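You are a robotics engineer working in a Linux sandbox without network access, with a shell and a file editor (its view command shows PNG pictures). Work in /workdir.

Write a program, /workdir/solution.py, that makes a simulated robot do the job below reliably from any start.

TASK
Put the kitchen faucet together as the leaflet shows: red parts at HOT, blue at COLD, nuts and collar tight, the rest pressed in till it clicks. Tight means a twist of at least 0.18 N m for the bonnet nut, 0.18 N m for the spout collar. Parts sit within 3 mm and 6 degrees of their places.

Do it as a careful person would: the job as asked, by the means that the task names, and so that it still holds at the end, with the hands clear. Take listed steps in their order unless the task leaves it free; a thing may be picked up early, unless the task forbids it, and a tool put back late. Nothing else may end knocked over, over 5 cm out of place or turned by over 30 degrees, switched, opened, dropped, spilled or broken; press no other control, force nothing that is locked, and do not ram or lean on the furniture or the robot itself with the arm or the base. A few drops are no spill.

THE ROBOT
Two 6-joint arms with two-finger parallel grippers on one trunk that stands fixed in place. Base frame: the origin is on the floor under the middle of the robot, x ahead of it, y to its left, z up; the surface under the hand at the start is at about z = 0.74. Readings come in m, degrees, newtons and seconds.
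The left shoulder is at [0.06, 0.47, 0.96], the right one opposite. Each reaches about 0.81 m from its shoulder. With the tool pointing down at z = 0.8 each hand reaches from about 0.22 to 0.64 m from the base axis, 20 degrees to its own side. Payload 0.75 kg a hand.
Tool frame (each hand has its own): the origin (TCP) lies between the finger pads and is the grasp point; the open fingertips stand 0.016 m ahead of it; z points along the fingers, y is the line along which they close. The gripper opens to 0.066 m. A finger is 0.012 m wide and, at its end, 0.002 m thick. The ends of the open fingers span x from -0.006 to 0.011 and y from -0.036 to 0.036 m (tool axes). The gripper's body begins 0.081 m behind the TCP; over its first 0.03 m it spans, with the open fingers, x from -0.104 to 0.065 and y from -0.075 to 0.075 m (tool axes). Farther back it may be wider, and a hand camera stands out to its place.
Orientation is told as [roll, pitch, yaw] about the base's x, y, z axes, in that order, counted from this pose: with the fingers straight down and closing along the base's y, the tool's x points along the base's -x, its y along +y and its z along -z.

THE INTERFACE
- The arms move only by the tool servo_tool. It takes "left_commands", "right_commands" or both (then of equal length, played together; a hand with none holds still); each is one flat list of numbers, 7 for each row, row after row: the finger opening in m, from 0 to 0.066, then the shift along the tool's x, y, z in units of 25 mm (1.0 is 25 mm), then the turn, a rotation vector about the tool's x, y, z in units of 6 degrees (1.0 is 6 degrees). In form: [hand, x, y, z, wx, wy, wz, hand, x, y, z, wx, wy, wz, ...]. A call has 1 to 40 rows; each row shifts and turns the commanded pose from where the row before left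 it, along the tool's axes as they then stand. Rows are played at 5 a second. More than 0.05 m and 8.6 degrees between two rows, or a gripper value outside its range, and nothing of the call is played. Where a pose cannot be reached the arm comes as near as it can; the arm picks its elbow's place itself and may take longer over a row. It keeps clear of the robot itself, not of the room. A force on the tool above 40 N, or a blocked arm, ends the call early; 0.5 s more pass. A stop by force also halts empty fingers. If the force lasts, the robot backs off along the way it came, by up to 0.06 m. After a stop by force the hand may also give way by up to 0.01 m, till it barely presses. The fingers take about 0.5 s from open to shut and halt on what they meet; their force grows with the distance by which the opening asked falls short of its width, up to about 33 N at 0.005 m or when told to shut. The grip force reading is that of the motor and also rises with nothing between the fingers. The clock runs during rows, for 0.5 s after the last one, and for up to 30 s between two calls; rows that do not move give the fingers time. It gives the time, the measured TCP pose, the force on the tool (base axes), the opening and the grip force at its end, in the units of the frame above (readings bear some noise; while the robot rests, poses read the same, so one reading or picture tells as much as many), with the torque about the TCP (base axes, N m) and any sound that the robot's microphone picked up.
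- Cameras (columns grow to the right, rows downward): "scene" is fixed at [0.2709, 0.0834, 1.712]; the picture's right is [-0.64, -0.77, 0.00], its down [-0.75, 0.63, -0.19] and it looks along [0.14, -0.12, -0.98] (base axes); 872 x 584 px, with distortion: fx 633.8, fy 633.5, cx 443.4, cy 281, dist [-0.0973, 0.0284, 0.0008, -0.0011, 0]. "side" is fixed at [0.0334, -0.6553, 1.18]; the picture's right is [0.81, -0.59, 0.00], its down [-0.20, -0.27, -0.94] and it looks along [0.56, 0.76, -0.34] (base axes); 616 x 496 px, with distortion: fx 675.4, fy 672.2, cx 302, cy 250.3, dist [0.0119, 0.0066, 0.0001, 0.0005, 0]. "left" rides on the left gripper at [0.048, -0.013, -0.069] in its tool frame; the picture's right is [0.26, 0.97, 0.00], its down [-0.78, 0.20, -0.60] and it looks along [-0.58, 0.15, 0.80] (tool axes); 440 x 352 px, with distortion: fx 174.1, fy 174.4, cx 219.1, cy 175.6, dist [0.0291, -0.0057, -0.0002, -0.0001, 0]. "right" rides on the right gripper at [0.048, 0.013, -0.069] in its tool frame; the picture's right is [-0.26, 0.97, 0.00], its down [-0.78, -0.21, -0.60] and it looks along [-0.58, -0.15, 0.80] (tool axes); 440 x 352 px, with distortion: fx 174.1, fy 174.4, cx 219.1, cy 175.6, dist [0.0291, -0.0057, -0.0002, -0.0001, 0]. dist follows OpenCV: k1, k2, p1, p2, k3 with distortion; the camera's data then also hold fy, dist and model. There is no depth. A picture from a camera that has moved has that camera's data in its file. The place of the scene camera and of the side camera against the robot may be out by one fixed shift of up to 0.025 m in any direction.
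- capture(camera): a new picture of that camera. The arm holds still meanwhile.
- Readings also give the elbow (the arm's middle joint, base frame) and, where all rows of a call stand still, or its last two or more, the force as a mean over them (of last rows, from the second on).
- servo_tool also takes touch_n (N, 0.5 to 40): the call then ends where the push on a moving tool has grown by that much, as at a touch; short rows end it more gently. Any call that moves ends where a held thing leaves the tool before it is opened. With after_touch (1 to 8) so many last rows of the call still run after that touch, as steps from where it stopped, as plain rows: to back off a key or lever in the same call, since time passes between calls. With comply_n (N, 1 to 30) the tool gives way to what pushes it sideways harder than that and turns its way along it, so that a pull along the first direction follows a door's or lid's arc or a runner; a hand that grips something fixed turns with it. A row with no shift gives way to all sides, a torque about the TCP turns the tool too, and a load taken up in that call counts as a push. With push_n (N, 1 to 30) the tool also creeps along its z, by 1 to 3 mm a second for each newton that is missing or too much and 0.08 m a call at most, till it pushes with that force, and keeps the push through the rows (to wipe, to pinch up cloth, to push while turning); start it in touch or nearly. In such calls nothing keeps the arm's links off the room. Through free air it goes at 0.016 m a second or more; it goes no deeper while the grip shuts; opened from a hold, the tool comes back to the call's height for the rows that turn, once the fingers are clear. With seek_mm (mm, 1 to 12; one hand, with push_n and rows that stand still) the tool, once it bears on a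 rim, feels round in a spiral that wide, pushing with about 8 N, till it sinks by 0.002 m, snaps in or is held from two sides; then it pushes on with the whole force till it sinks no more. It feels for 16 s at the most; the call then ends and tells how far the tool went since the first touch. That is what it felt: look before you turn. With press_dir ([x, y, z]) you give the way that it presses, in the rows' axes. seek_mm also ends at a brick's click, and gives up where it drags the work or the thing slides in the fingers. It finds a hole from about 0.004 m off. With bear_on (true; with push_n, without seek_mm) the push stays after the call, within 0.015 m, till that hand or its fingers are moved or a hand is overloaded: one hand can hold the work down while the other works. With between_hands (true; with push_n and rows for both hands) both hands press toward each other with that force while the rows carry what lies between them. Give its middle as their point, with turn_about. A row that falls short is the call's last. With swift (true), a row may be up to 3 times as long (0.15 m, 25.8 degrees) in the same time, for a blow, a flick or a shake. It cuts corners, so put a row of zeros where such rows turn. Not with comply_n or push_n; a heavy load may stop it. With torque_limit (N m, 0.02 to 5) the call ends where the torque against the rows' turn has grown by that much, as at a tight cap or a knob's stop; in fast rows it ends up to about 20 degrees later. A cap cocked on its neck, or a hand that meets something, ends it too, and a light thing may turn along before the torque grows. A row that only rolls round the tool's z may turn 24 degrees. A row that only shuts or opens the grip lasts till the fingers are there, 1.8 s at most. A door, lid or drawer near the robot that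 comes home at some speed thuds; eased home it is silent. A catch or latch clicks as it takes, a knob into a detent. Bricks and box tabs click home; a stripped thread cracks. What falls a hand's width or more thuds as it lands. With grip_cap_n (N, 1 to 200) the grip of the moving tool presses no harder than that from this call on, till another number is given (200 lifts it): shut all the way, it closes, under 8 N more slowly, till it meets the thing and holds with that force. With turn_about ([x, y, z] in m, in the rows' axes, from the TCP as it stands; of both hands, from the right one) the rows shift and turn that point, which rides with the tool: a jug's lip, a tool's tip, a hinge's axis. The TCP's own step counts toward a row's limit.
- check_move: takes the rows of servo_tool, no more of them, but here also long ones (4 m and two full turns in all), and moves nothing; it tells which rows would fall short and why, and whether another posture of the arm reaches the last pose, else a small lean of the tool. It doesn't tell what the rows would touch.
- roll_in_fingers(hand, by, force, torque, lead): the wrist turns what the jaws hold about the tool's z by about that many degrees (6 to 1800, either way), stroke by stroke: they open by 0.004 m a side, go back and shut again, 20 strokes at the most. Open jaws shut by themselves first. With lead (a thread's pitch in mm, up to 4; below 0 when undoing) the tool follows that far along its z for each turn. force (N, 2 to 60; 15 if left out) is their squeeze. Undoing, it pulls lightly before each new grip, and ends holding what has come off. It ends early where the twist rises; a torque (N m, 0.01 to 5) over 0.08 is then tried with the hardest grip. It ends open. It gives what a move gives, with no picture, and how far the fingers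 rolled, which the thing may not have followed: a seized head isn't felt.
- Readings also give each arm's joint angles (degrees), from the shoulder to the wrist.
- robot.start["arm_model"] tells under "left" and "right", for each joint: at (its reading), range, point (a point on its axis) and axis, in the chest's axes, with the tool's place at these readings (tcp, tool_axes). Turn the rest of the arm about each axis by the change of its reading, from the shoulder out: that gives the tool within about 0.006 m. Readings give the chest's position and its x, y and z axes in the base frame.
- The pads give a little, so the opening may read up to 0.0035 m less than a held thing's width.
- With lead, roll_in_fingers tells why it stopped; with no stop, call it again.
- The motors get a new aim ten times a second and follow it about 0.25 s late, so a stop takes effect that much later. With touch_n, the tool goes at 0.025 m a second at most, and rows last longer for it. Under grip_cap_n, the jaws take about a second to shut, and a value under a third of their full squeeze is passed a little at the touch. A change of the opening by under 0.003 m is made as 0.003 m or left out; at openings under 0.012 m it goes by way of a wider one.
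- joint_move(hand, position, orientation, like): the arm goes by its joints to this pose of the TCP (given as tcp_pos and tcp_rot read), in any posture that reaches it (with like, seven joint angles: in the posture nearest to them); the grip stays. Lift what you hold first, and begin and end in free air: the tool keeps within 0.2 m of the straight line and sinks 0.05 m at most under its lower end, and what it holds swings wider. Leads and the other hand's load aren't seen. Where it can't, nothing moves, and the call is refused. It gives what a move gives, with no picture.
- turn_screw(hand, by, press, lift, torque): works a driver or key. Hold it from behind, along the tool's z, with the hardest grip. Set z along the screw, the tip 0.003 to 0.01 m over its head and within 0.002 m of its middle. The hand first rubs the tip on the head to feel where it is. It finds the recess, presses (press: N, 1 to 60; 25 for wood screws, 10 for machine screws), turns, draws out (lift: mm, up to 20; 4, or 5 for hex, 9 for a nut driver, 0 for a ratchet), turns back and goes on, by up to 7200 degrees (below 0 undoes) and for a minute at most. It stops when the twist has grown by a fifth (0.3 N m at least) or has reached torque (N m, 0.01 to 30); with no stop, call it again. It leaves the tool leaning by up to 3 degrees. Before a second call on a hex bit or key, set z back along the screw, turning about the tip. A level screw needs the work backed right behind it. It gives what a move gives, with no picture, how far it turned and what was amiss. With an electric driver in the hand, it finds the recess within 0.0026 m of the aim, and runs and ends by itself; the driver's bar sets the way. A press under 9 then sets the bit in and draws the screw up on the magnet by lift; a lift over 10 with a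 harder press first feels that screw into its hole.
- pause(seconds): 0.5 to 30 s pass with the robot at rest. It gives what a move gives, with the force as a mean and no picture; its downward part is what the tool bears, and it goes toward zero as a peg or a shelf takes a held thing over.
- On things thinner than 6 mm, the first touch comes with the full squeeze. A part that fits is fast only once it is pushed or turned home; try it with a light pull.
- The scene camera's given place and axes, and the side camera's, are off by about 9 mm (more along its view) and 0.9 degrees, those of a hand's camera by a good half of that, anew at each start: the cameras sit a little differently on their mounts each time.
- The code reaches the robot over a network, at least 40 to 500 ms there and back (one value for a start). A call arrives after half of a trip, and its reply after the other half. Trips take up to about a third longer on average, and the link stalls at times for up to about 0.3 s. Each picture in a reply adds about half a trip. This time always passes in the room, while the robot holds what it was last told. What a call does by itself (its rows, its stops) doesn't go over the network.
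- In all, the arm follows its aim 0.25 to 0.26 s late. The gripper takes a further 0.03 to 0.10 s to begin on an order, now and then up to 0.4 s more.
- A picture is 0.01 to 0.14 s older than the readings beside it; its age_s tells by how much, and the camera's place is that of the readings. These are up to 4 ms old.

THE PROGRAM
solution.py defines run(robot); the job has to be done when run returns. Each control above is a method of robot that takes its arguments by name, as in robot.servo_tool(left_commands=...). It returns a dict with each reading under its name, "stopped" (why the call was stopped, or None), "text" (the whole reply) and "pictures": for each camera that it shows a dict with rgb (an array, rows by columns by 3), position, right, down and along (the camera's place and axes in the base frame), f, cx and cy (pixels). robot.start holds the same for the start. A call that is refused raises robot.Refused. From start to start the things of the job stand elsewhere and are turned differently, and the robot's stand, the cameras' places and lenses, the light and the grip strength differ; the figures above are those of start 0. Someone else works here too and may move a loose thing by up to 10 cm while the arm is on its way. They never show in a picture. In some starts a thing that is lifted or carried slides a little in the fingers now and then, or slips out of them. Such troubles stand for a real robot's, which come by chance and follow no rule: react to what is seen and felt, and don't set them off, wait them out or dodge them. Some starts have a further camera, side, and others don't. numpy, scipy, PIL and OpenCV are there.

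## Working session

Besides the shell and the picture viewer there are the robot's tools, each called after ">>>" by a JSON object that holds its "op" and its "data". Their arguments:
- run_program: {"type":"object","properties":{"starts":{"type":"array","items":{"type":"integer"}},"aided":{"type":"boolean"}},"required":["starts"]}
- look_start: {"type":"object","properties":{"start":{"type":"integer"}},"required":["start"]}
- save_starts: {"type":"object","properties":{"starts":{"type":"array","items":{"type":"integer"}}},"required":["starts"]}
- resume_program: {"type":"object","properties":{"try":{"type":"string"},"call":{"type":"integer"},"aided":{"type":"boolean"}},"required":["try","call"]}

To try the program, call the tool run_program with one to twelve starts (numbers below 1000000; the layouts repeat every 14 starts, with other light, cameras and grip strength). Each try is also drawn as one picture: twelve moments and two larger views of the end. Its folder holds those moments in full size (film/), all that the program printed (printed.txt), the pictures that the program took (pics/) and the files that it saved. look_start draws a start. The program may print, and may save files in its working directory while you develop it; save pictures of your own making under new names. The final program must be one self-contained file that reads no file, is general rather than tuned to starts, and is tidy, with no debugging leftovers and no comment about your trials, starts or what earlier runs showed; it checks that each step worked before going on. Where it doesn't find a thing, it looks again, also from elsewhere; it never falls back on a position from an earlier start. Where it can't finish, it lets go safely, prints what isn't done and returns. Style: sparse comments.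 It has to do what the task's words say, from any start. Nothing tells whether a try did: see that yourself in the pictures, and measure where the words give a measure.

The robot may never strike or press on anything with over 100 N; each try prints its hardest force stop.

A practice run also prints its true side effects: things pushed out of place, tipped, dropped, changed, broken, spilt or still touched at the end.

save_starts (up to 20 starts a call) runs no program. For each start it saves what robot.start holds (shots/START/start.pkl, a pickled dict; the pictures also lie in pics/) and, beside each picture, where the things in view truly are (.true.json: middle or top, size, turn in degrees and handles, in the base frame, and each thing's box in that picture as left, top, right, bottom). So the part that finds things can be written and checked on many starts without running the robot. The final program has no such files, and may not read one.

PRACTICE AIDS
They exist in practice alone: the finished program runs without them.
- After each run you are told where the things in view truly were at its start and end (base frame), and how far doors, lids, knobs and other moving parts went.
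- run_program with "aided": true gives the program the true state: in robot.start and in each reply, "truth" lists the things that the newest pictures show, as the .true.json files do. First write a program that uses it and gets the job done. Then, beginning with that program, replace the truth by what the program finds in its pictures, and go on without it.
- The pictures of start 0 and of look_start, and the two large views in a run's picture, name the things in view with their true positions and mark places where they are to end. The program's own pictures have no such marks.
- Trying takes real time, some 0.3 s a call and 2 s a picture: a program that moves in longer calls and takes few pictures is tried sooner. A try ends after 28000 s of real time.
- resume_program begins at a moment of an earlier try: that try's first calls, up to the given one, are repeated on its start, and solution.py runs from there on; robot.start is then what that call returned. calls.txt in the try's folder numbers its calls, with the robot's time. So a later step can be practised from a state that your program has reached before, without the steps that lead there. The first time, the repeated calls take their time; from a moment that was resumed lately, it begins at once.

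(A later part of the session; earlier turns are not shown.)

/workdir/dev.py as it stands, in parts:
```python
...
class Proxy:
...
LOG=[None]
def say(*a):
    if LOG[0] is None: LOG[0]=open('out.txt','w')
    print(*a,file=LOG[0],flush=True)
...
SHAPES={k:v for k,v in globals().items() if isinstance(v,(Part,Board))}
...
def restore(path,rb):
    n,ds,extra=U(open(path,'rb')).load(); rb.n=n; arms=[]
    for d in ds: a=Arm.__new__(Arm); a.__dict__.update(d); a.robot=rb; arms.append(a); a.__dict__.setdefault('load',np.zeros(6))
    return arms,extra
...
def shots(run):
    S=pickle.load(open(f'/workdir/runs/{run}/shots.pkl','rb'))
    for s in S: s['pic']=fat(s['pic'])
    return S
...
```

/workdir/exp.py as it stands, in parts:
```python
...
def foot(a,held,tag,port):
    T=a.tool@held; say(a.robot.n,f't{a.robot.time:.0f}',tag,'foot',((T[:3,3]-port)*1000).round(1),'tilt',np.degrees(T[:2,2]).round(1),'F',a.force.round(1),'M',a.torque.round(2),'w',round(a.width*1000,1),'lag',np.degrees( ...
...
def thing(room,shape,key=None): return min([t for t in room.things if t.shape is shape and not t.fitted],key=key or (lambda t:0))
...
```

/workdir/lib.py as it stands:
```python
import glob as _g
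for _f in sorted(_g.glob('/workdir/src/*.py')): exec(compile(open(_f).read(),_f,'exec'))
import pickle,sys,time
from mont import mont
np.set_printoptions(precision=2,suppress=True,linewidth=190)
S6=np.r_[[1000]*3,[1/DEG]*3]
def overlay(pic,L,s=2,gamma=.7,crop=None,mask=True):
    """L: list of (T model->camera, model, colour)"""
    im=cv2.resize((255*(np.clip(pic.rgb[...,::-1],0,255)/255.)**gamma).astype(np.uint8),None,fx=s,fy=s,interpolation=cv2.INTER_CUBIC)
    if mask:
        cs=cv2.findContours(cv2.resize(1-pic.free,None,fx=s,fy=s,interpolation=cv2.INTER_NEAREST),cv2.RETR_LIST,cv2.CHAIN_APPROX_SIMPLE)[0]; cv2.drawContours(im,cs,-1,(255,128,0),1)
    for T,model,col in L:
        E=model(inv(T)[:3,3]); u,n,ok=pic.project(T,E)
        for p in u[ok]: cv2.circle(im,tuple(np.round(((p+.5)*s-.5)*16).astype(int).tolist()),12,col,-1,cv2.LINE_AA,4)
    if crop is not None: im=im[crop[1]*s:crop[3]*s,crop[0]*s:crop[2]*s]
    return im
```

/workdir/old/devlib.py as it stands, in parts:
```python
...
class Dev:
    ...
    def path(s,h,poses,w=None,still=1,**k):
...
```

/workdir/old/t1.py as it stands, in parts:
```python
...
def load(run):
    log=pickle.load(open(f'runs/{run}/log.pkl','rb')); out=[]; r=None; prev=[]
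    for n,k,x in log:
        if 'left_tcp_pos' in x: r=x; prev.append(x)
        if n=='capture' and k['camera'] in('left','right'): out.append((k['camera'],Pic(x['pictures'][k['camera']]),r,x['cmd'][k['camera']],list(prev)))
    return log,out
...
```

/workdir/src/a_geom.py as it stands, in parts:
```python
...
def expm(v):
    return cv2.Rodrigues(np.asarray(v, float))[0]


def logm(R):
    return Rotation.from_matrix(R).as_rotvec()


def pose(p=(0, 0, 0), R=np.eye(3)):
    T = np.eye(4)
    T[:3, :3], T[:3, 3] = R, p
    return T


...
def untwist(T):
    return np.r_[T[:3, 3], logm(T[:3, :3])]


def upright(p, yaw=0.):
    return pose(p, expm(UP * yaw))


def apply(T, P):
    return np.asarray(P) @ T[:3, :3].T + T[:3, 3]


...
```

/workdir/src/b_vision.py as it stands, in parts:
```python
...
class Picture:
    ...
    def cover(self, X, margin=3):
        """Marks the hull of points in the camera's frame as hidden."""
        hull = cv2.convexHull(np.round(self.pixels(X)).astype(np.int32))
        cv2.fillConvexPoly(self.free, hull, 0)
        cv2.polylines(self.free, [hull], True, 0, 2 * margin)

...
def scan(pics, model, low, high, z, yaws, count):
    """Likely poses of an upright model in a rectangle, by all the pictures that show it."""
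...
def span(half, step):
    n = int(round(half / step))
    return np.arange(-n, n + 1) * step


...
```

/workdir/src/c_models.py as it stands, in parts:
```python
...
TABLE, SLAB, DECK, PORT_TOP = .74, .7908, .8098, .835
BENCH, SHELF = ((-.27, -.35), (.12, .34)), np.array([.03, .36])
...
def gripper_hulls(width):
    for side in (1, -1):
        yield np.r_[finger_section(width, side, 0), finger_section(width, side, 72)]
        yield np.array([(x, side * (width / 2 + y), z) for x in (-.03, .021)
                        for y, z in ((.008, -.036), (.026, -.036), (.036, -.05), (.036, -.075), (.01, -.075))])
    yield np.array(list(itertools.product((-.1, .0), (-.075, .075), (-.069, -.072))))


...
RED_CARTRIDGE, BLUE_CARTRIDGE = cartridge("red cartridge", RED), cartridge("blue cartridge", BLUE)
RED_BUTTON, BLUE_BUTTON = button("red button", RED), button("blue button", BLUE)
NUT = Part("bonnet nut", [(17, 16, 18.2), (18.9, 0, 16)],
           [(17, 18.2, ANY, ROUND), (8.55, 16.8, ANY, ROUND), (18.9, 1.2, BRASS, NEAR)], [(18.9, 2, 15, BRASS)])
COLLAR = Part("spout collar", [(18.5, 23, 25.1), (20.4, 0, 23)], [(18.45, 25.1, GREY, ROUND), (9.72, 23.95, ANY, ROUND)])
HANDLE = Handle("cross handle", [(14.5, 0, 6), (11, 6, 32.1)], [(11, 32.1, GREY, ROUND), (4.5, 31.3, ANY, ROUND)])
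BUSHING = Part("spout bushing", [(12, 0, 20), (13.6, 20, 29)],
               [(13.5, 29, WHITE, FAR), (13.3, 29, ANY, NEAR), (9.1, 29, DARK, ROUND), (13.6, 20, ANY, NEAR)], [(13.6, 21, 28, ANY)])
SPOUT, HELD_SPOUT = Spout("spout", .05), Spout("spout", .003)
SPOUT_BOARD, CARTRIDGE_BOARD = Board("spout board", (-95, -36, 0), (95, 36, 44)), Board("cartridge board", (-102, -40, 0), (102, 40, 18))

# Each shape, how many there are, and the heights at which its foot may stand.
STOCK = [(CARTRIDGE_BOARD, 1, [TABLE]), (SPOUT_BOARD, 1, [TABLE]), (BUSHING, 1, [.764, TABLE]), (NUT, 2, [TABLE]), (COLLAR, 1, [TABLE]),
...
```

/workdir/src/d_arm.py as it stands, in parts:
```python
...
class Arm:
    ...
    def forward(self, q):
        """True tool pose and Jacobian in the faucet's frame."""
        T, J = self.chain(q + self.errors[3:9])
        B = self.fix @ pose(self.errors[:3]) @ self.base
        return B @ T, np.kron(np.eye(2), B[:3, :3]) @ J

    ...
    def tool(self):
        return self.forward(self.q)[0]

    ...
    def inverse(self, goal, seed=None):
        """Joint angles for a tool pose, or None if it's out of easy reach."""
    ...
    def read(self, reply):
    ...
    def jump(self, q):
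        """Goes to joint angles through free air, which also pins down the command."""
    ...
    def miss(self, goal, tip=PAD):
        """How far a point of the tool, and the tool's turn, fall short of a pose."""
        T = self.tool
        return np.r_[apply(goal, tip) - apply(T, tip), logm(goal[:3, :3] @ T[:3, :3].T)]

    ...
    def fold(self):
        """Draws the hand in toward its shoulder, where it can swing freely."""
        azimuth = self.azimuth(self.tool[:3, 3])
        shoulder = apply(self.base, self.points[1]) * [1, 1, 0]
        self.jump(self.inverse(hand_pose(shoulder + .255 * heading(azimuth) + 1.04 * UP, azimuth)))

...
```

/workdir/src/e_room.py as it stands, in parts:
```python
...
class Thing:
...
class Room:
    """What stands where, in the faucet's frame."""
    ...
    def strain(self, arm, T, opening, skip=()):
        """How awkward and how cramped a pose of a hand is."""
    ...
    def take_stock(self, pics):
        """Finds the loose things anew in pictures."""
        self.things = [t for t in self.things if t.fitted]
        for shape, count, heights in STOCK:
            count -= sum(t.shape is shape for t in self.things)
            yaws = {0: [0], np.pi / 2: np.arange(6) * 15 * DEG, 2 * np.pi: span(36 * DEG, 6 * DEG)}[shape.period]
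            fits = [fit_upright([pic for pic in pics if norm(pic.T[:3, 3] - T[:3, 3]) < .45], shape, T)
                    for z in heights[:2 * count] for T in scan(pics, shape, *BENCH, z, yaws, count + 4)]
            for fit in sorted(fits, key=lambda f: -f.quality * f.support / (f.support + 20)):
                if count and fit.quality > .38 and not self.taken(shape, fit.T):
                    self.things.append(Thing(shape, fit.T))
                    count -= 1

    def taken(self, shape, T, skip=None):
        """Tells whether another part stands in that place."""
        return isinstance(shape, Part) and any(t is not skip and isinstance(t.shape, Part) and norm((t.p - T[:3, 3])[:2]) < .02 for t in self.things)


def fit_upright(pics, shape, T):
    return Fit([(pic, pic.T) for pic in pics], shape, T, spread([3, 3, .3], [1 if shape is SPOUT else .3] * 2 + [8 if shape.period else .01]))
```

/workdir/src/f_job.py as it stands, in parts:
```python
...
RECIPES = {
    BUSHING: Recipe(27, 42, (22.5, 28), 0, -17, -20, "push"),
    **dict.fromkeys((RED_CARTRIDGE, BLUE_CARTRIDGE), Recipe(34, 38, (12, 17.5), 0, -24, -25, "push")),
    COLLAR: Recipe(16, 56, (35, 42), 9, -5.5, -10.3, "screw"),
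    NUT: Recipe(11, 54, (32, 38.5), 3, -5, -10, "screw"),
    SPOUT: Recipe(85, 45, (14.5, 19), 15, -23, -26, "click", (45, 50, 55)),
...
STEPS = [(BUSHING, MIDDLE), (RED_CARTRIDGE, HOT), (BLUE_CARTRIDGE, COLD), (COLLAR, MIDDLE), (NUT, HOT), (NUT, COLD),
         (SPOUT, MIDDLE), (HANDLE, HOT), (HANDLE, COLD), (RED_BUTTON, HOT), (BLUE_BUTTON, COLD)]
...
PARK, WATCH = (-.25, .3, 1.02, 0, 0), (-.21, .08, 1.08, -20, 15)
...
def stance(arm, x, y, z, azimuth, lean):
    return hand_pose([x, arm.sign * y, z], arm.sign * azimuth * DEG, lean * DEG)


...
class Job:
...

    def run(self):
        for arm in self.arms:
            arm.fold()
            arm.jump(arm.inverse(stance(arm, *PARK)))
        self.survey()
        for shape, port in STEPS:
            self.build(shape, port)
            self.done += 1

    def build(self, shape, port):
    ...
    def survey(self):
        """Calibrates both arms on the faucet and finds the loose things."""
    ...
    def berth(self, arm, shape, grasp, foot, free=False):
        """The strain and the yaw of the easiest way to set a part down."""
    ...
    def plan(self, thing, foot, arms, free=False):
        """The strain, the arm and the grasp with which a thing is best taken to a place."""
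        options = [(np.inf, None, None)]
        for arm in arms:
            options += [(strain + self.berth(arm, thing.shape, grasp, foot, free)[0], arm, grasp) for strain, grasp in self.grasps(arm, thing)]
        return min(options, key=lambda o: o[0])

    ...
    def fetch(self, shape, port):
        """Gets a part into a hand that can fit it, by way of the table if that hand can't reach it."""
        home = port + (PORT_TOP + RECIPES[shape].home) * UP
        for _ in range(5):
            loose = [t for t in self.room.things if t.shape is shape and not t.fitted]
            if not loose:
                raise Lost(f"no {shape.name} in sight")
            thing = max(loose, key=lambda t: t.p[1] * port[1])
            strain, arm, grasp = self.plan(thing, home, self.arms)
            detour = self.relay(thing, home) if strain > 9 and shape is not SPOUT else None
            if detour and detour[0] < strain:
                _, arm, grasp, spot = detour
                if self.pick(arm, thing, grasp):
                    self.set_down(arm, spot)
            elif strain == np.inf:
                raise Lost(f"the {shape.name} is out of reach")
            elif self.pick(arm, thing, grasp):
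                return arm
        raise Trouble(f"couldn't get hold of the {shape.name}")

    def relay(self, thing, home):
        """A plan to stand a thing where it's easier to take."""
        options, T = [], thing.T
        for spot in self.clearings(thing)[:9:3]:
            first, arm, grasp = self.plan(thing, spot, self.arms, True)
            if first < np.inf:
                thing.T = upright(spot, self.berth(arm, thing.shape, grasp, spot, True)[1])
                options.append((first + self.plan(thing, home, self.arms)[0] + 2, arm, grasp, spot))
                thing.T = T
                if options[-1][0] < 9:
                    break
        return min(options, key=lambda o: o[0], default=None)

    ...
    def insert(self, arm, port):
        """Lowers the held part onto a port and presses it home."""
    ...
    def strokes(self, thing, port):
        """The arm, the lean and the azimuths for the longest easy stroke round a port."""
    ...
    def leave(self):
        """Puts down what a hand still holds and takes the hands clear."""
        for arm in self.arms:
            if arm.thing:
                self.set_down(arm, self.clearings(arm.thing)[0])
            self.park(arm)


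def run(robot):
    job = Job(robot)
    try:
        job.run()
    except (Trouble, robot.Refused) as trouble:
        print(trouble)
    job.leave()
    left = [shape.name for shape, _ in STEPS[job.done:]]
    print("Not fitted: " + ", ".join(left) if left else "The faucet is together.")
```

```bash
cd /workdir && ls runs/022_start28/pics | head -12; cat runs/022_start28/calls.txt | head -8; df -h /workdir | tail -1; du -sh runs; python3 - <<'E'
import pickle
L=pickle.load(open('runs/022_start28/log.pkl','rb'))
r=L[2][3]; print(L[2][1],r.keys()); r=L[4][3]; print(L[4][1],r.keys()); print(len(r.get('truth') or []))
E
```

```text
000_left.json
000_left.png
000_right.json
000_right.png
000_scene.json
000_scene.png
000_side.json
000_side.png
003_left.json
003_left.png
004_left.json
004_left.png
1 1.6 s joint_move
2 2.6 s joint_move
3 2.7 s capture
4 2.9 s capture
5 10.9 s servo_tool
6 11.0 s capture
7 17.6 s servo_tool
8 17.7 s capture
/dev/vda        252G  2.7G   79G   4% /
998M	runs
capture dict_keys(['stopped', 'text', 'taken', 'truth'])
servo_tool dict_keys(['stopped', 'text', 'time', 'left_tcp_pos', 'left_tcp_rot', 'left_force', 'left_wrist_torque', 'left_width', 'left_gripper_force', 'left_joint angles', 'left_elbow', 'right_tcp_pos', 'right_tcp_rot', 'right_force', 'right_wrist_torque', 'right_width', 'right_gripper_force', 'right_joint angles', 'right_elbow', "left joints allow a turn about the tool's z of", 'chest position', 'chest axes', 'truth'])
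16
```

```bash
cd /workdir && python3 - <<'E'
import pickle
L=pickle.load(open('runs/022_start28/log.pkl','rb'))
print([ (t['name'],t['centre']) for t in L[4][3]['truth']]); print(L[4][3]['truth'][-1]); print(L[2][3]['text'][:300])
E
```

```text
[('red valve cartridge', [0.429, 0.197, 0.772]), ('blue valve cartridge', [0.478, 0.223, 0.772]), ('spout bushing', [0.423, -0.247, 0.778]), ('bonnet nut', [0.29, 0.197, 0.749]), ('bonnet nut', [0.347, 0.052, 0.749]), ('cross handle', [0.415, 0.003, 0.756]), ('cross handle', [0.362, -0.123, 0.756]), ('red index button', [0.522, 0.247, 0.76]), ('blue index button', [0.562, 0.268, 0.76]), ('spout collar', [0.289, -0.029, 0.752]), ('gooseneck spout', [0.518, -0.215, 0.852]), ('cartridge board', [0.493, 0.231, 0.749]), ('spout board', [0.499, -0.233, 0.762]), ('faucet leaflet', [0.769, 0.073, 0.873]), ('wall plate', [0.803, 0.438, 0.957]), ('wall plate', [0.803, 0.438, 0.951])]
{'name': 'wall plate', 'centre': [0.803, 0.438, 0.951], 'size': [0.07, 0.115, 0.006], 'yaw': -90.0, 'tilt': 0, 'foot_top_z': [0.948, 0.954]}
taken
```

```bash
cd /workdir && cat > devjob.py <<'E'
from dev import *
import json,functools
from PIL import Image
NAMES={'red valve cartridge':RED_CARTRIDGE,'blue valve cartridge':BLUE_CARTRIDGE,'red index button':RED_BUTTON,'blue index button':BLUE_BUTTON,'bonnet nut':NUT,'spout collar':COLLAR,'cross handle':HANDLE,'spout bushing':BUSHING,'spout board':SPOUT_BOARD,'cartridge board':CARTRIDGE_BOARD,'gooseneck spout':SPOUT}
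G=dict(job=None,rb=None,B=None,pics=[],depth=0)
def true_base(arms):
    l,r=[apply(pose(a.errors[:3])@a.base,a.points[1]) for a in arms]; d=l-r
    return upright((l+r)/2*[1,1,0],np.arctan2(d[1],d[0])-np.pi/2)@pose([-.06,0,0])
def f1(x): return '['+' '.join(f'{v:.1f}' for v in np.ravel(x))+']'
def yawof(T): return np.degrees(logm(T[:3,:3])[2])
def tiltof(T): return np.degrees(np.arccos(np.clip(T[2,2],-1,1)))
def tru(shape,p):
    rb=G['rb']; B=G['B'] if G['B'] is not None else true_base(G['job'].arms)
    c=[t for t in rb.truth or [] if NAMES.get(t['name']) is shape]
    if not c: return ''
    pos=lambda t:apply(B@upright([*t['centre'][:2],t['foot_top_z'][0]],(t['yaw']+90)*DEG),[.0565*(shape is SPOUT),0,0])
    t=min(c,key=lambda t:norm(pos(t)-p))
    return f"| true-est {f1((pos(t)-p)*1000)} yaw {t['yaw']+90:.0f} tilt {t['tilt']}"
def log(*a): rb=G['rb']; say(rb.n,f't{rb.time:.0f}',*a)
def state(a): return f"{a.side[0]} F{f1(a.force)} Mz {a.torque[2]:.2f} w {a.width*1000:.1f}"
def partstate(a):
    T=a.tool@a.held; port=min((HOT,MIDDLE,COLD),key=lambda c:norm((T[:3,3]-c)[:2]))+PORT_TOP*UP
    return f"foot{f1((T[:3,3]-port)*1000)} tilt{f1(np.degrees(T[:2,2]))}"+(f" yaw {yawof(T):.1f}" if a.thing.shape.period else '')
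def hook(cls,name,after=None,before=None):
    f=getattr(cls,name)
    @functools.wraps(f)
    def g(*a,**k):
        if G['rb'] is None: return f(*a,**k)
        c=before(*a,**k) if before else None
        r=f(*a,**k)
        if after: after(r,c,*a,**k)
        return r
    setattr(cls,name,g)
def note(pic,L):
    if G['pics']: G['pics'][-1]['L']+=L
def a_look(pic,c,a): G['pics'].append(dict(n=G['rb'].n,side=a.side,pic=pic,eye=a.eye,w=a.width,L=[],tag='',q=a.q,held=a.held if a.thing else None)); 
hook(Arm,'look',a_look)
def a_reg(ok,T0,a,pic,model=None):
    G['pics'][-1]['T']=pic.T; G['pics'][-1]['ok']=ok; G['reg']='reg'+(f1((untwist(inv(T0)@pic.T)*S6)[:3]) if ok else '-')
hook(Arm,'register',a_reg,lambda a,pic,model=None:pic.T)
def shname(s): return next(k for k,v in SHAPES.items() if v is s)
def mark(tag,*L):
    P=G['pics'][-1]; P['tag']=tag; P['L']+=[(shname(s),T) for s,T in L]
_fu=fit_upright
def b_loc(job,a,th,wide=False): G['fits']=[]; return th.T
def a_loc(d,T0,job,a,th,wide=False):
    f=next(f for f in G['fits'] if f.T is th.T); mark('locate',(th.shape,th.T))
    log('  locate',G['reg'],f'q {f.quality:.2f} s {f.support:.0f} alt',f1([10*g.quality for g in G['fits'] if norm(g.T[:3,3]-th.p)>.004]),'d',f1((untwist(inv(T0)@th.T)*S6)[[0,1,5]]),tru(th.shape,th.p))
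import lib
def fit_upright_logged(*a):
    f=_fu(*a); G.setdefault('fits',[]).append(f); return f
lib.__dict__['fit_upright']=fit_upright_logged
hook(Job,'locate',a_loc,b_loc)
def a_insp(f,h0,job,a,w=None):
    T=a.tool@a.held
    for P in G['pics'][-1-bool(w):]: P['tag']='inspect'; P['L'].append((shname(HELD_SPOUT if a.thing.shape is SPOUT else a.thing.shape),T))
    log('  inspect',G['reg'],f'q {f.quality:.2f} s {f.support:.0f} d',f1((np.r_[apply(a.held,RECIPES[a.thing.shape].grip*UP)-apply(h0,RECIPES[a.thing.shape].grip*UP),logm(a.held[:3,:3]@h0[:3,:3].T)])*S6),f'w {a.width*1000:.1f}',partstate(a),tru(a.thing.shape,T[:3,3]))
hook(Job,'inspect',a_insp,lambda job,a,w=None:a.held)
def a_check(r,c,job,a,th,port): mark('check',(th.shape,th.T)); log('  CHECK',th.shape.name,G['reg'],f'rise {r[0]*1000:.1f} q {r[1]:.2f} yaw {yawof(th.T):.1f}',tru(th.shape,port+UP*(PORT_TOP+RECIPES[th.shape].home)))
hook(Job,'check',a_check)
def b_pick(job,a,th,g):
    T=th.T@g; log(' pick',a.side,th.shape.name,f1(th.p*1000),f'az {np.degrees(np.arctan2(-T[1,1]*0-T[0,1],T[1,1])):.0f} lean {np.degrees(np.arccos(-T[2,2])):.0f} strain {job.room.strain(a,T,RECIPES[th.shape].opening,[th]):.1f}')
hook(Job,'pick',None,b_pick)
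hook(Job,'set_down',lambda r,c,job,a,s:log(' set down'),lambda job,a,s:log(' set_down',f1(s*1000)))
hook(Job,'berth',lambda r,c,*a,**k:G.__setitem__('berth',r))
hook(Job,'strokes',lambda r,c,*a:log('  strokes',r[0].side,np.degrees(r[1]).round(),np.degrees(r[2][[0,-1]]).round()))
hook(Job,'recover',None,lambda job,t:log('TROUBLE',type(t).__name__,str(t)[:200]))
def a_follow(r,c,a,path,load=None,tip=None,**k):
    if load is not None and a.thing and norm((a.tool@a.held)[:2,3]*[1,0])<.01 and abs((a.tool@a.held)[1,3])<.12: log(f'   push {norm(a.load):.0f}',state(a),partstate(a),a.reply.get('heard') or '')
    elif load is not None and not a.thing and len(path)>5 and a.opening==0: log('   stroke',state(a),'lag5',np.degrees(a.q-a.aim)[5].round(1),'miss',f1(a.miss(a.forward(path[-1])[0])*S6),a.reply.get('heard') or '')
    elif a.reply.get('heard'): log('   heard',a.reply['heard'])
hook(Arm,'follow',a_follow)
hook(Arm,'grip',lambda r,c,a,o,**k:log('  grip',state(a),a.squeeze,a.reply.get('heard') or '') if o==0 and k.get('grip_cap_n')==200 else None)
def a_stock(r,c,room,pics):
    job=G['job']; rb=G['rb']
    log('stock',len(pics),'pics:',', '.join(f"{t.shape.name} {f1(t.p*1000)}" for t in room.things if not t.fitted))
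    if G['B'] is None and rb.truth:
        B=true_base(job.arms); seen={(t['name'],tuple(t['centre'][:2])):t for l in rb.log[-40:] for t in l[-1].get('truth') or []}; P=[];Q=[]
        for t in seen.values():
            sh=NAMES.get(t['name'])
            for th in room.things:
                if th.shape is sh and isinstance(sh,Part) and sh is not SPOUT and norm((apply(B,t['centre'])-th.p)[:2])<.02: P.append(t['centre'][:2]); Q.append(th.p[:2])
        P,Q=np.array(P),np.array(Q); z=lambda X:(X-X.mean(0))@[1,1j]; ang=np.angle((z(Q)*z(P).conj()).sum()); R=expm(UP*ang); G['B']=pose(np.r_[Q.mean(0),0]-R@np.r_[P.mean(0),0],R); log('B',f1(G['B'][:3,3]*1000),np.degrees(ang).round(1))
hook(Room,'take_stock',a_stock)
def save(name):
    job=G['job']; rb=G['rb']
    P(open(f'ck_{name}.pkl','wb')).dump((rb.n,[{k:v for k,v in a.__dict__.items() if k!='robot'} for a in job.arms],dict(room=job.room,done=job.done,B=G['B'],rest={k:v for k,v in job.__dict__.items() if k not in('arms','room','done')})))
def b_build(job,shape,port): save(job.done); log('STEP',job.done,shape.name,f'cpu {time.process_time():.0f}')
hook(Job,'build',None,b_build)
def load(path,rb):
    arms,ex=restore(path,rb); job=Job.__new__(Job); job.__dict__.update(ex.get('rest',{})); job.arms,job.room,job.done=arms,ex['room'],ex['done']; G['B']=ex['B']; return job
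def final():
    rb=G['rb']
    if not rb.truth: return
    T={}
    for c in('scene','left','right'):
        for t in rb.capture(camera=c).get('truth') or []: T[t['name'],tuple(t['centre'])]=t
    rb.truth=list(T.values()); bad=[]
    for sh,port in STEPS:
        s=tru(sh,port+UP*(PORT_TOP+RECIPES[sh].home)); say('FINAL',sh.name,s)
def dump():
    out=[]
    for p in G['pics']:
        d={k:v for k,v in p.items() if k!='pic'}; d.setdefault('T',p['pic'].T); out.append(d)
    pickle.dump(out,open('pics.pkl','wb')); pickle.dump([(n,name,{a:b for a,b in k.items() if not a.endswith('commands')},r) for n,name,k,r in G['rb'].log],open('log.pkl','wb'))
def driver(ck=None,upto=len(STEPS),only=None):
    def run(robot):
        rb=Proxy(robot); LOG[0]=None; G.update(rb=rb,B=None,pics=[]); t0=time.process_time()
        try:
            if ck:
                job=G['job']=load(ck,rb)
                for a in job.arms: a.read(robot.start) if a.side+'_tcp_pos' in robot.start else None
            else:
                job=G['job']=Job(rb); job.begin()
            try:
                for i in range(job.done,upto):
                    if only is None or i in only: job.build(*STEPS[i])
                    job.done+=1
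                save(job.done)
            except (Trouble,robot.Refused) as t: log('GAVE UP',t); print('GAVE UP',t)
            job.leave(); final(); log('END done',job.done,f'cpu {time.process_time()-t0:.0f}'); print('done',job.done)
        except Exception: say(traceback.format_exc()); print(traceback.format_exc()[-500:])
        finally: dump()
    return run
def picture(run,d):
    f=f"/workdir/runs/{run}/pics/{d['n']-d.get('off',0):03d}_{d['side']}"; j=json.load(open(f+'.json')); j=j.get('camera',j); j['rgb']=np.array(Image.open(f+'.png').convert('RGB')); p=Picture(j); p.T=d['T']
    for h in gripper_hulls(d['w']): p.cover(apply(inv(d['eye']),h))
    return p
E
python3 - <<'E'
s=open('/workdir/src/f_job.py').read()
s=s.replace('''    def run(self):
        for arm in self.arms:
            arm.fold()
            arm.jump(arm.inverse(stance(arm, *PARK)))
        self.survey()
        for shape, port in STEPS:
            self.build(shape, port)
            self.done += 1
''','''    def begin(self):
        for arm in self.arms:
            arm.fold()
            arm.jump(arm.inverse(stance(arm, *PARK)))
        self.survey()
''')
s=s.replace('''        job.run()
''','''        job.begin()
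        for step in STEPS:
            job.build(*step)
            job.done += 1
''')
open('/workdir/src/f_job.py','w').write(s)
E
cat runs/022_start28/pics/003_left.json | head -c 600; echo
cat > t40.py <<'E'
from devjob import *
import glob
from exp import shots
class R: pass
for n in map(int,sys.argv[1:]):
    run=glob.glob(f'runs/02[23]_start{n}')[0][5:]
    arms,ex=restore(f'runs/{run}/ck_cal.pkl',R()); pics=[s['pic'] for s in shots(run) if s['ok']]
    job=Job.__new__(Job); job.arms=arms; job.room=Room(); t=time.process_time(); job.room.take_stock(pics); print(n,'stock',round(time.process_time()-t),[(t.shape.name,f1(t.p*1000)) for t in job.room.things])
    for shape,port in STEPS:
        t=time.process_time(); home=port+(PORT_TOP+RECIPES[shape].home)*UP
        th=max([t for t in job.room.things if t.shape is shape and not t.fitted],key=lambda t:t.p[1]*port[1])
        s,a,g=job.plan(th,home,arms); txt=f'{s:.1f}'
        desc=lambda a,g:f"{a.side} az {np.degrees(np.arctan2(-(th.T@g)[0,1],(th.T@g)[1,1])):.0f} lean {np.degrees(np.arccos(-g[2,2])):.0f} pick {job.room.strain(a,th.T@g,RECIPES[shape].opening,[th]):.1f}"
        if a: b=job.berth(a,shape,g,home); T=upright(home,b[1])@g; txt+=' '+desc(a,g)+f' place {b[0]:.1f} az {np.degrees(np.arctan2(-T[0,1],T[1,1])):.0f}'
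        if s>9 and shape is not SPOUT:
            d=job.relay(th,home); txt+=' relay '+(f'{d[0]:.1f} {desc(d[1],d[2])} {f1(d[3]*1000)}' if d else 'none')
        if RECIPES[shape].finish=='screw': r=job.strokes(th,port); txt+=f' strokes {r[0].side} {np.degrees(r[1]):.0f} {np.degrees(r[2][[0,-1]]).round()}'
        print('  ',shape.name,txt,f'({time.process_time()-t:.0f}s)'); th.T=upright(home); th.fitted=True
E
python3 t40.py 28 30
```

```text
{"position": [0.3128, 0.1132, 1.1071], "right": [-0.0054, 0.9997, -0.0221], "down": [0.7506, 0.0187, 0.6606], "along": [0.6609, -0.013, -0.7505], "f": 174.1, "cx": 219.1, "cy": 175.6, "fy": 174.4, "dist": [0.0291, -0.0057, -0.0002, -0.0001, 0], "model": "radial", "age_s": 0.122}
28 stock 80 [('cartridge board', '[-16.4 231.2 740.6]'), ('spout board', '[-10.2 -232.3 740.7]'), ('spout bushing', '[-86.9 -246.7 764.2]'), ('bonnet nut', '[-219.8 197.0 740.1]'), ('bonnet nut', '[-162.7 52.0 740.1]'), ('spout collar', '[-220.1 -28.4 739.9]'), ('red cartridge', '[-80.2 197.0 743.9]'), ('blue cartridge', '[-31.6 222.9 744.2]'), ('red button', '[11.8 246.8 753.0]'), ('blue button', '[52.1 267.7 753.1]'), ('cross handle', '[-94.3 3.1 740.3]'), ('cross handle', '[-146.9 -122.6 740.4]'), ('spout', '[64.7 -216.0 741.8]')]
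   spout bushing 6.0 right az -15 lean 20 pick 3.8 place 2.1 az 45 (2s)
   red cartridge 0.4 left az -30 lean 10 pick 0.1 place 0.3 az -45 (1s)
   blue cartridge 5.8 left az 45 lean 42 pick 3.3 place 2.5 az -60 (1s)
   spout collar 0.9 left az -75 lean 20 pick 0.3 place 0.6 az -45 strokes left 28 [ -7. -87.] (3s)
   bonnet nut 0.3 left az -45 lean 10 pick 0.2 place 0.1 az -45 strokes left 10 [  20. -100.] (2s)
   bonnet nut 0.3 right az 60 lean 10 pick 0.2 place 0.1 az 45 strokes right 10 [ 99. -21.] (3s)
   spout 5.2 right az 89 lean 45 pick 3.0 place 2.3 az 90 (0s)
   cross handle 9.0 left az -53 lean 20 pick 8.8 place 0.3 az -45 relay 11.2 left az -53 lean 20 pick 8.8 [-180.0 -7.1 740.0] (2s)
   cross handle 0.3 right az 79 lean 10 pick 0.2 place 0.1 az 45 (0s)
   red button 2.7 left az -15 lean 10 pick 2.3 place 0.4 az -45 (1s)
   blue button inf relay 4.6 left az -45 lean 0 pick 2.0 [-166.7 7.1 740.0] (5s)
30 stock 76 [('cartridge board', '[-18.3 250.4 740.6]'), ('spout board', '[-5.8 -222.3 740.7]'), ('spout bushing', '[-83.5 -228.6 764.2]'), ('bonnet nut', '[-217.0 108.6 740.2]'), ('bonnet nut', '[-172.4 261.5 740.2]'), ('spout collar', '[-190.5 37.8 740.3]'), ('red cartridge', '[-90.5 249.4 744.4]'), ('blue cartridge', '[-35.1 250.4 744.2]'), ('red button', '[14.0 251.0 753.0]'), ('blue button', '[59.4 251.9 753.0]'), ('cross handle', '[-166.1 -203.6 740.2]'), ('cross handle', '[-124.7 -83.9 740.5]'), ('spout', '[70.1 -214.1 741.9]')]
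   spout bushing 5.1 right az 30 lean 28 pick 3.6 place 1.6 az 45 (1s)
   red cartridge 0.4 left az -30 lean 10 pick 0.1 place 0.3 az -30 (1s)
   blue cartridge 5.6 left az 45 lean 42 pick 3.3 place 2.3 az -45 (1s)
   spout collar 0.8 left az -60 lean 20 pick 0.3 place 0.5 az -45 strokes left 28 [ -6. -86.] (3s)
   bonnet nut 0.3 left az -30 lean 10 pick 0.2 place 0.1 az -30 strokes left 10 [ 21. -99.] (2s)
   bonnet nut 1.1 right az 60 lean 20 pick 0.5 place 0.6 az 0 strokes right 0 [109. -11.] (3s)
   spout 5.4 right az 83 lean 45 pick 3.0 place 2.3 az 90 (0s)
   cross handle 4.1 left az -71 lean 42 pick 2.7 place 1.3 az -45 (0s)
   cross handle 0.4 right az 76 lean 10 pick 0.3 place 0.1 az 45 (0s)
   red button 2.5 left az -15 lean 10 pick 2.1 place 0.4 az -30 (1s)
   blue button inf relay 4.4 left az -60 lean 0 pick 1.7 [-166.7 7.1 740.0] (5s)
```

```bash
cd /workdir && python3 - <<'E'
s=open('/workdir/src/c_models.py').read()
a=s.index('# Each shape, how many')
s=s[:a]+'''# Each shape, how many there are, and where to look for it, in turn: an area and the height of its foot.
FRONT, LEFT, RIGHT = ((-.27, -.35), (-.04, .34)), ((-.2, .15), (.11, .34)), ((-.14, -.33), (.11, -.14))
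STOCK = [(CARTRIDGE_BOARD, 1, [(LEFT, TABLE)]), (SPOUT_BOARD, 1, [(RIGHT, TABLE)]), (SPOUT, 1, [(RIGHT, .742), (BENCH, .742)]),
         (NUT, 2, [(BENCH, TABLE)]), (COLLAR, 1, [(BENCH, TABLE)]), (HANDLE, 2, [(FRONT, TABLE), (BENCH, TABLE)]),
         *((shape, 1, [(BENCH, z), (BENCH, TABLE)]) for shape, z in (
             (BUSHING, .764), (RED_CARTRIDGE, .744), (BLUE_CARTRIDGE, .744), (RED_BUTTON, .753), (BLUE_BUTTON, .753)))]
'''
open('/workdir/src/c_models.py','w').write(s)
s=open('/workdir/src/e_room.py').read()
a=s.index('        for shape, count, heights in STOCK'); b=s.index('    def taken(')
s=s[:a]+'''        for shape, count, places in STOCK:
            yaws = {0: [0], np.pi / 2: np.arange(6) * 15 * DEG, 2 * np.pi: span(36 * DEG, 6 * DEG)}[shape.period]
            missing = lambda: sum(t.shape is shape for t in self.things) < count
            for area, z in places:
                fits = [fit_upright([pic for pic in pics if norm(pic.T[:3, 3] - T[:3, 3]) < .45], shape, T)
                        for T in (scan(pics, shape, *area, z, yaws, count + 4) if missing() else [])]
                for fit in sorted(fits, key=lambda f: -f.quality * f.support / (f.support + 20)):
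                    if missing() and fit.quality > .38 and not self.taken(shape, fit.T):
                        self.things.append(Thing(shape, fit.T))

'''+s[b:]
open('/workdir/src/e_room.py','w').write(s)
s=open('/workdir/src/f_job.py').read()
s=s.replace("if strain > 9 and shape","if strain > 4 and shape").replace("if options[-1][0] < 9:","if options[-1][0] < 7:")
open('/workdir/src/f_job.py','w').write(s)
E
cat > solution.py <<'E'
import sys; sys.path.insert(0,'/workdir')
from devjob import *
run=driver()
E
python3 t40.py 33 | cut -c1-200
```

```text
33 stock 28 [('cartridge board', '[-39.6 238.0 740.8]'), ('spout board', '[-36.8 -231.2 740.6]'), ('spout', '[36.0 -209.1 741.9]'), ('bonnet nut', '[-195.6 146.2 740.7]'), ('bonnet nut', '[-201.4 245.
   spout bushing 5.7 right az 0 lean 20 pick 3.8 place 2.0 az 45 (2s)
   red cartridge 0.4 left az -30 lean 10 pick 0.1 place 0.3 az -45 (1s)
   blue cartridge 5.7 left az 60 lean 42 pick 3.3 place 2.4 az -45 (1s)
   spout collar 0.9 left az -60 lean 20 pick 0.3 place 0.6 az -45 strokes left 28 [ -6. -86.] (3s)
   bonnet nut 0.2 left az -45 lean 10 pick 0.2 place 0.1 az -45 strokes left 10 [ 21. -99.] (2s)
   bonnet nut 1.8 right az 60 lean 28 pick 0.8 place 1.0 az 0 strokes right 10 [ 99. -21.] (3s)
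   spout 5.8 right az 89 lean 45 pick 3.3 place 2.4 az 90 (0s)
   cross handle 9.4 left az -56 lean 10 pick 9.3 place 0.1 az -45 relay 12.0 right az 34 lean 28 pick 8.8 [-180.0 21.2 740.0] (3s)
   cross handle 0.8 right az 118 lean 10 pick 0.7 place 0.1 az 45 (0s)
   red button 2.7 left az -30 lean 10 pick 2.4 place 0.4 az -45 (1s)
   blue button inf relay 4.5 left az -30 lean 0 pick 1.9 [-166.7 7.1 740.0] (4s)
```

>>> {"op": "run_program", "data": {"starts": [28,30], "aided": true}}

```text
start 28: the program ran to its end; ended at 168 s after 74 calls; force stops 0; side effects: none; picture: runs/025_start28/film.png
truly, at the start (base frame, m): red valve cartridge middle [0.429, 0.197, 0.772], turned -62.0 degrees; blue valve cartridge middle [0.478, 0.223, 0.772], turned -62.0 degrees; spout bushing middle [0.423, -0.247, 0.778], turned -91.0 degrees; bonnet nut middle [0.29, 0.197, 0.749], turned -89.0 degrees; bonnet nut middle [0.347, 0.052, 0.749], turned -88.0 degrees; cross handle middle [0.415, 0.003, 0.756], turned -98.0 degrees; cross handle middle [0.362, -0.123, 0.756], turned -56.0 degrees; red index button middle [0.522, 0.247, 0.76], turned -62.0 degrees; blue index button middle [0.562, 0.268, 0.76], turned -62.0 degrees; spout collar middle [0.289, -0.029, 0.752], turned -75.0 degrees; gooseneck spout middle [0.518, -0.215, 0.852], turned -91.0 degrees; spout board middle [0.499, -0.233, 0.762], turned -91.0 degrees; cartridge board middle [0.493, 0.231, 0.749], turned -62.0 degrees
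truly, at the end (base frame, m): red valve cartridge middle [0.429, 0.197, 0.772], turned -62.0 degrees; blue valve cartridge middle [0.478, 0.223, 0.772], turned -62.0 degrees; spout bushing middle [0.288, 0.104, 0.754], turned 0.0 degrees; bonnet nut middle [0.29, 0.197, 0.749], turned -89.0 degrees; bonnet nut middle [0.347, 0.052, 0.749], turned -88.0 degrees; cross handle middle [0.415, 0.003, 0.756], turned -98.0 degrees; cross handle middle [0.362, -0.123, 0.756], turned -56.0 degrees; red index button middle [0.522, 0.247, 0.76], turned -62.0 degrees; blue index button middle [0.562, 0.268, 0.76], turned -62.0 degrees; spout collar middle [0.289, -0.029, 0.752], turned -75.0 degrees; gooseneck spout middle [0.518, -0.215, 0.852], turned -91.0 degrees; spout board middle [0.499, -0.232, 0.762], turned -91.0 degrees; cartridge board middle [0.493, 0.231, 0.749], turned -62.0 degrees
spout bushing: the spout bushing sits askew in the fingers
spout bushing: the spout bushing sits askew in the fingers
spout bushing: the spout bushing sits askew in the fingers
spout bushing: the spout bushing sits askew in the fingers
spout bushing: the spout bushing sits askew in the fingers
spout bushing: the spout bushing sits askew in the fingers
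spout bushing: the spout bushing sits askew in the fingers
spout bushing: the spout bushing sits askew in the fingers
spout bushing: the spout bushing sits askew in the fingers
spout bushing: the spout bushing sits askew in the fingers
GAVE UP gave up on the spout bushing
done 0

start 30: the program ran to its end; ended at 1015 s after 656 calls; force stops 10, the hardest at 41 N; side effects: none; picture: runs/025_start30/film.png
truly, at the start (base frame, m): red valve cartridge middle [0.419, 0.249, 0.772], turned -89.0 degrees; blue valve cartridge middle [0.474, 0.25, 0.772], turned -89.0 degrees; spout bushing middle [0.426, -0.229, 0.778], turned -97.0 degrees; bonnet nut middle [0.338, 0.261, 0.749], turned -81.0 degrees; bonnet nut middle [0.293, 0.109, 0.749], turned -53.0 degrees; cross handle middle [0.384, -0.084, 0.756], turned -115.0 degrees; cross handle middle [0.343, -0.204, 0.756], turned -58.0 degrees; red index button middle [0.524, 0.251, 0.76], turned -89.0 degrees; blue index button middle [0.569, 0.252, 0.76], turned -89.0 degrees; spout collar middle [0.319, 0.038, 0.752], turned -105.0 degrees; gooseneck spout middle [0.524, -0.207, 0.852], turned -97.0 degrees; spout board middle [0.504, -0.223, 0.762], turned -97.0 degrees; cartridge board middle [0.492, 0.251, 0.749], turned -89.0 degrees
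truly, at the end (base frame, m): red valve cartridge middle [0.51, 0.102, 0.838], turned -79.0 degrees; blue valve cartridge middle [0.509, -0.102, 0.838], turned -175.0 degrees; spout bushing middle [0.51, 0.0, 0.829], turned -82.0 degrees; bonnet nut middle [0.51, 0.102, 0.834], turned -103.0 degrees; bonnet nut middle [0.356, -0.003, 0.749], turned -39.0 degrees; cross handle middle [0.384, -0.084, 0.756], turned -115.0 degrees; cross handle middle [0.343, -0.204, 0.756], turned -58.0 degrees; red index button middle [0.525, 0.251, 0.76], turned -89.0 degrees; blue index button middle [0.57, 0.252, 0.76], turned -89.0 degrees; spout collar middle [0.51, 0.0, 0.837], turned -97.0 degrees; gooseneck spout middle [0.524, -0.208, 0.852], turned -97.0 degrees; spout board middle [0.503, -0.224, 0.762], turned -97.0 degrees; cartridge board middle [0.492, 0.251, 0.749], turned -89.0 degrees
bonnet nut: stopped in row 11 (left hand): the force on the tool passed its limit at 40 N (the readings are from after the stop); the commanded pose is now the measured one
bonnet nut: stopped in row 2 (left hand): the force on the tool passed its limit at 40 N (the readings are from after the stop); the commanded pose is now the measured one
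bonnet nut: stopped in row 5 (left hand): the force on the tool passed its limit at 41 N (the readings are from after the stop); the commanded pose is now the measured one
bonnet nut: stopped in row 4 (left hand): the force on the tool passed its limit at 40 N (the readings are from after the stop); the commanded pose is now the measured one
bonnet nut: stopped in row 2 (left hand): the force on the tool passed its limit at 40 N (the readings are from after the stop); the commanded pose is now the measured one
bonnet nut: stopped in row 2 (left hand): the force on the tool passed its limit at 40 N (the readings are from after the stop); the commanded pose is now the measured one
bonnet nut: stopped in row 2 (left hand): the force on the tool passed its limit at 40 N (the readings are from after the stop); the commanded pose is now the measured one
bonnet nut: stopped in row 4 (left hand): the force on the tool passed its limit at 40 N (the readings are from after the stop); the commanded pose is now the measured one
bonnet nut: stopped in row 2 (left hand): the force on the tool passed its limit at 40 N (the readings are from after the stop); the commanded pose is now the measured one
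bonnet nut: stopped in row 6 (left hand): the force on the tool passed its limit at 40 N (the readings are from after the stop); the commanded pose is now the measured one
GAVE UP gave up on the bonnet nut
done 4
```

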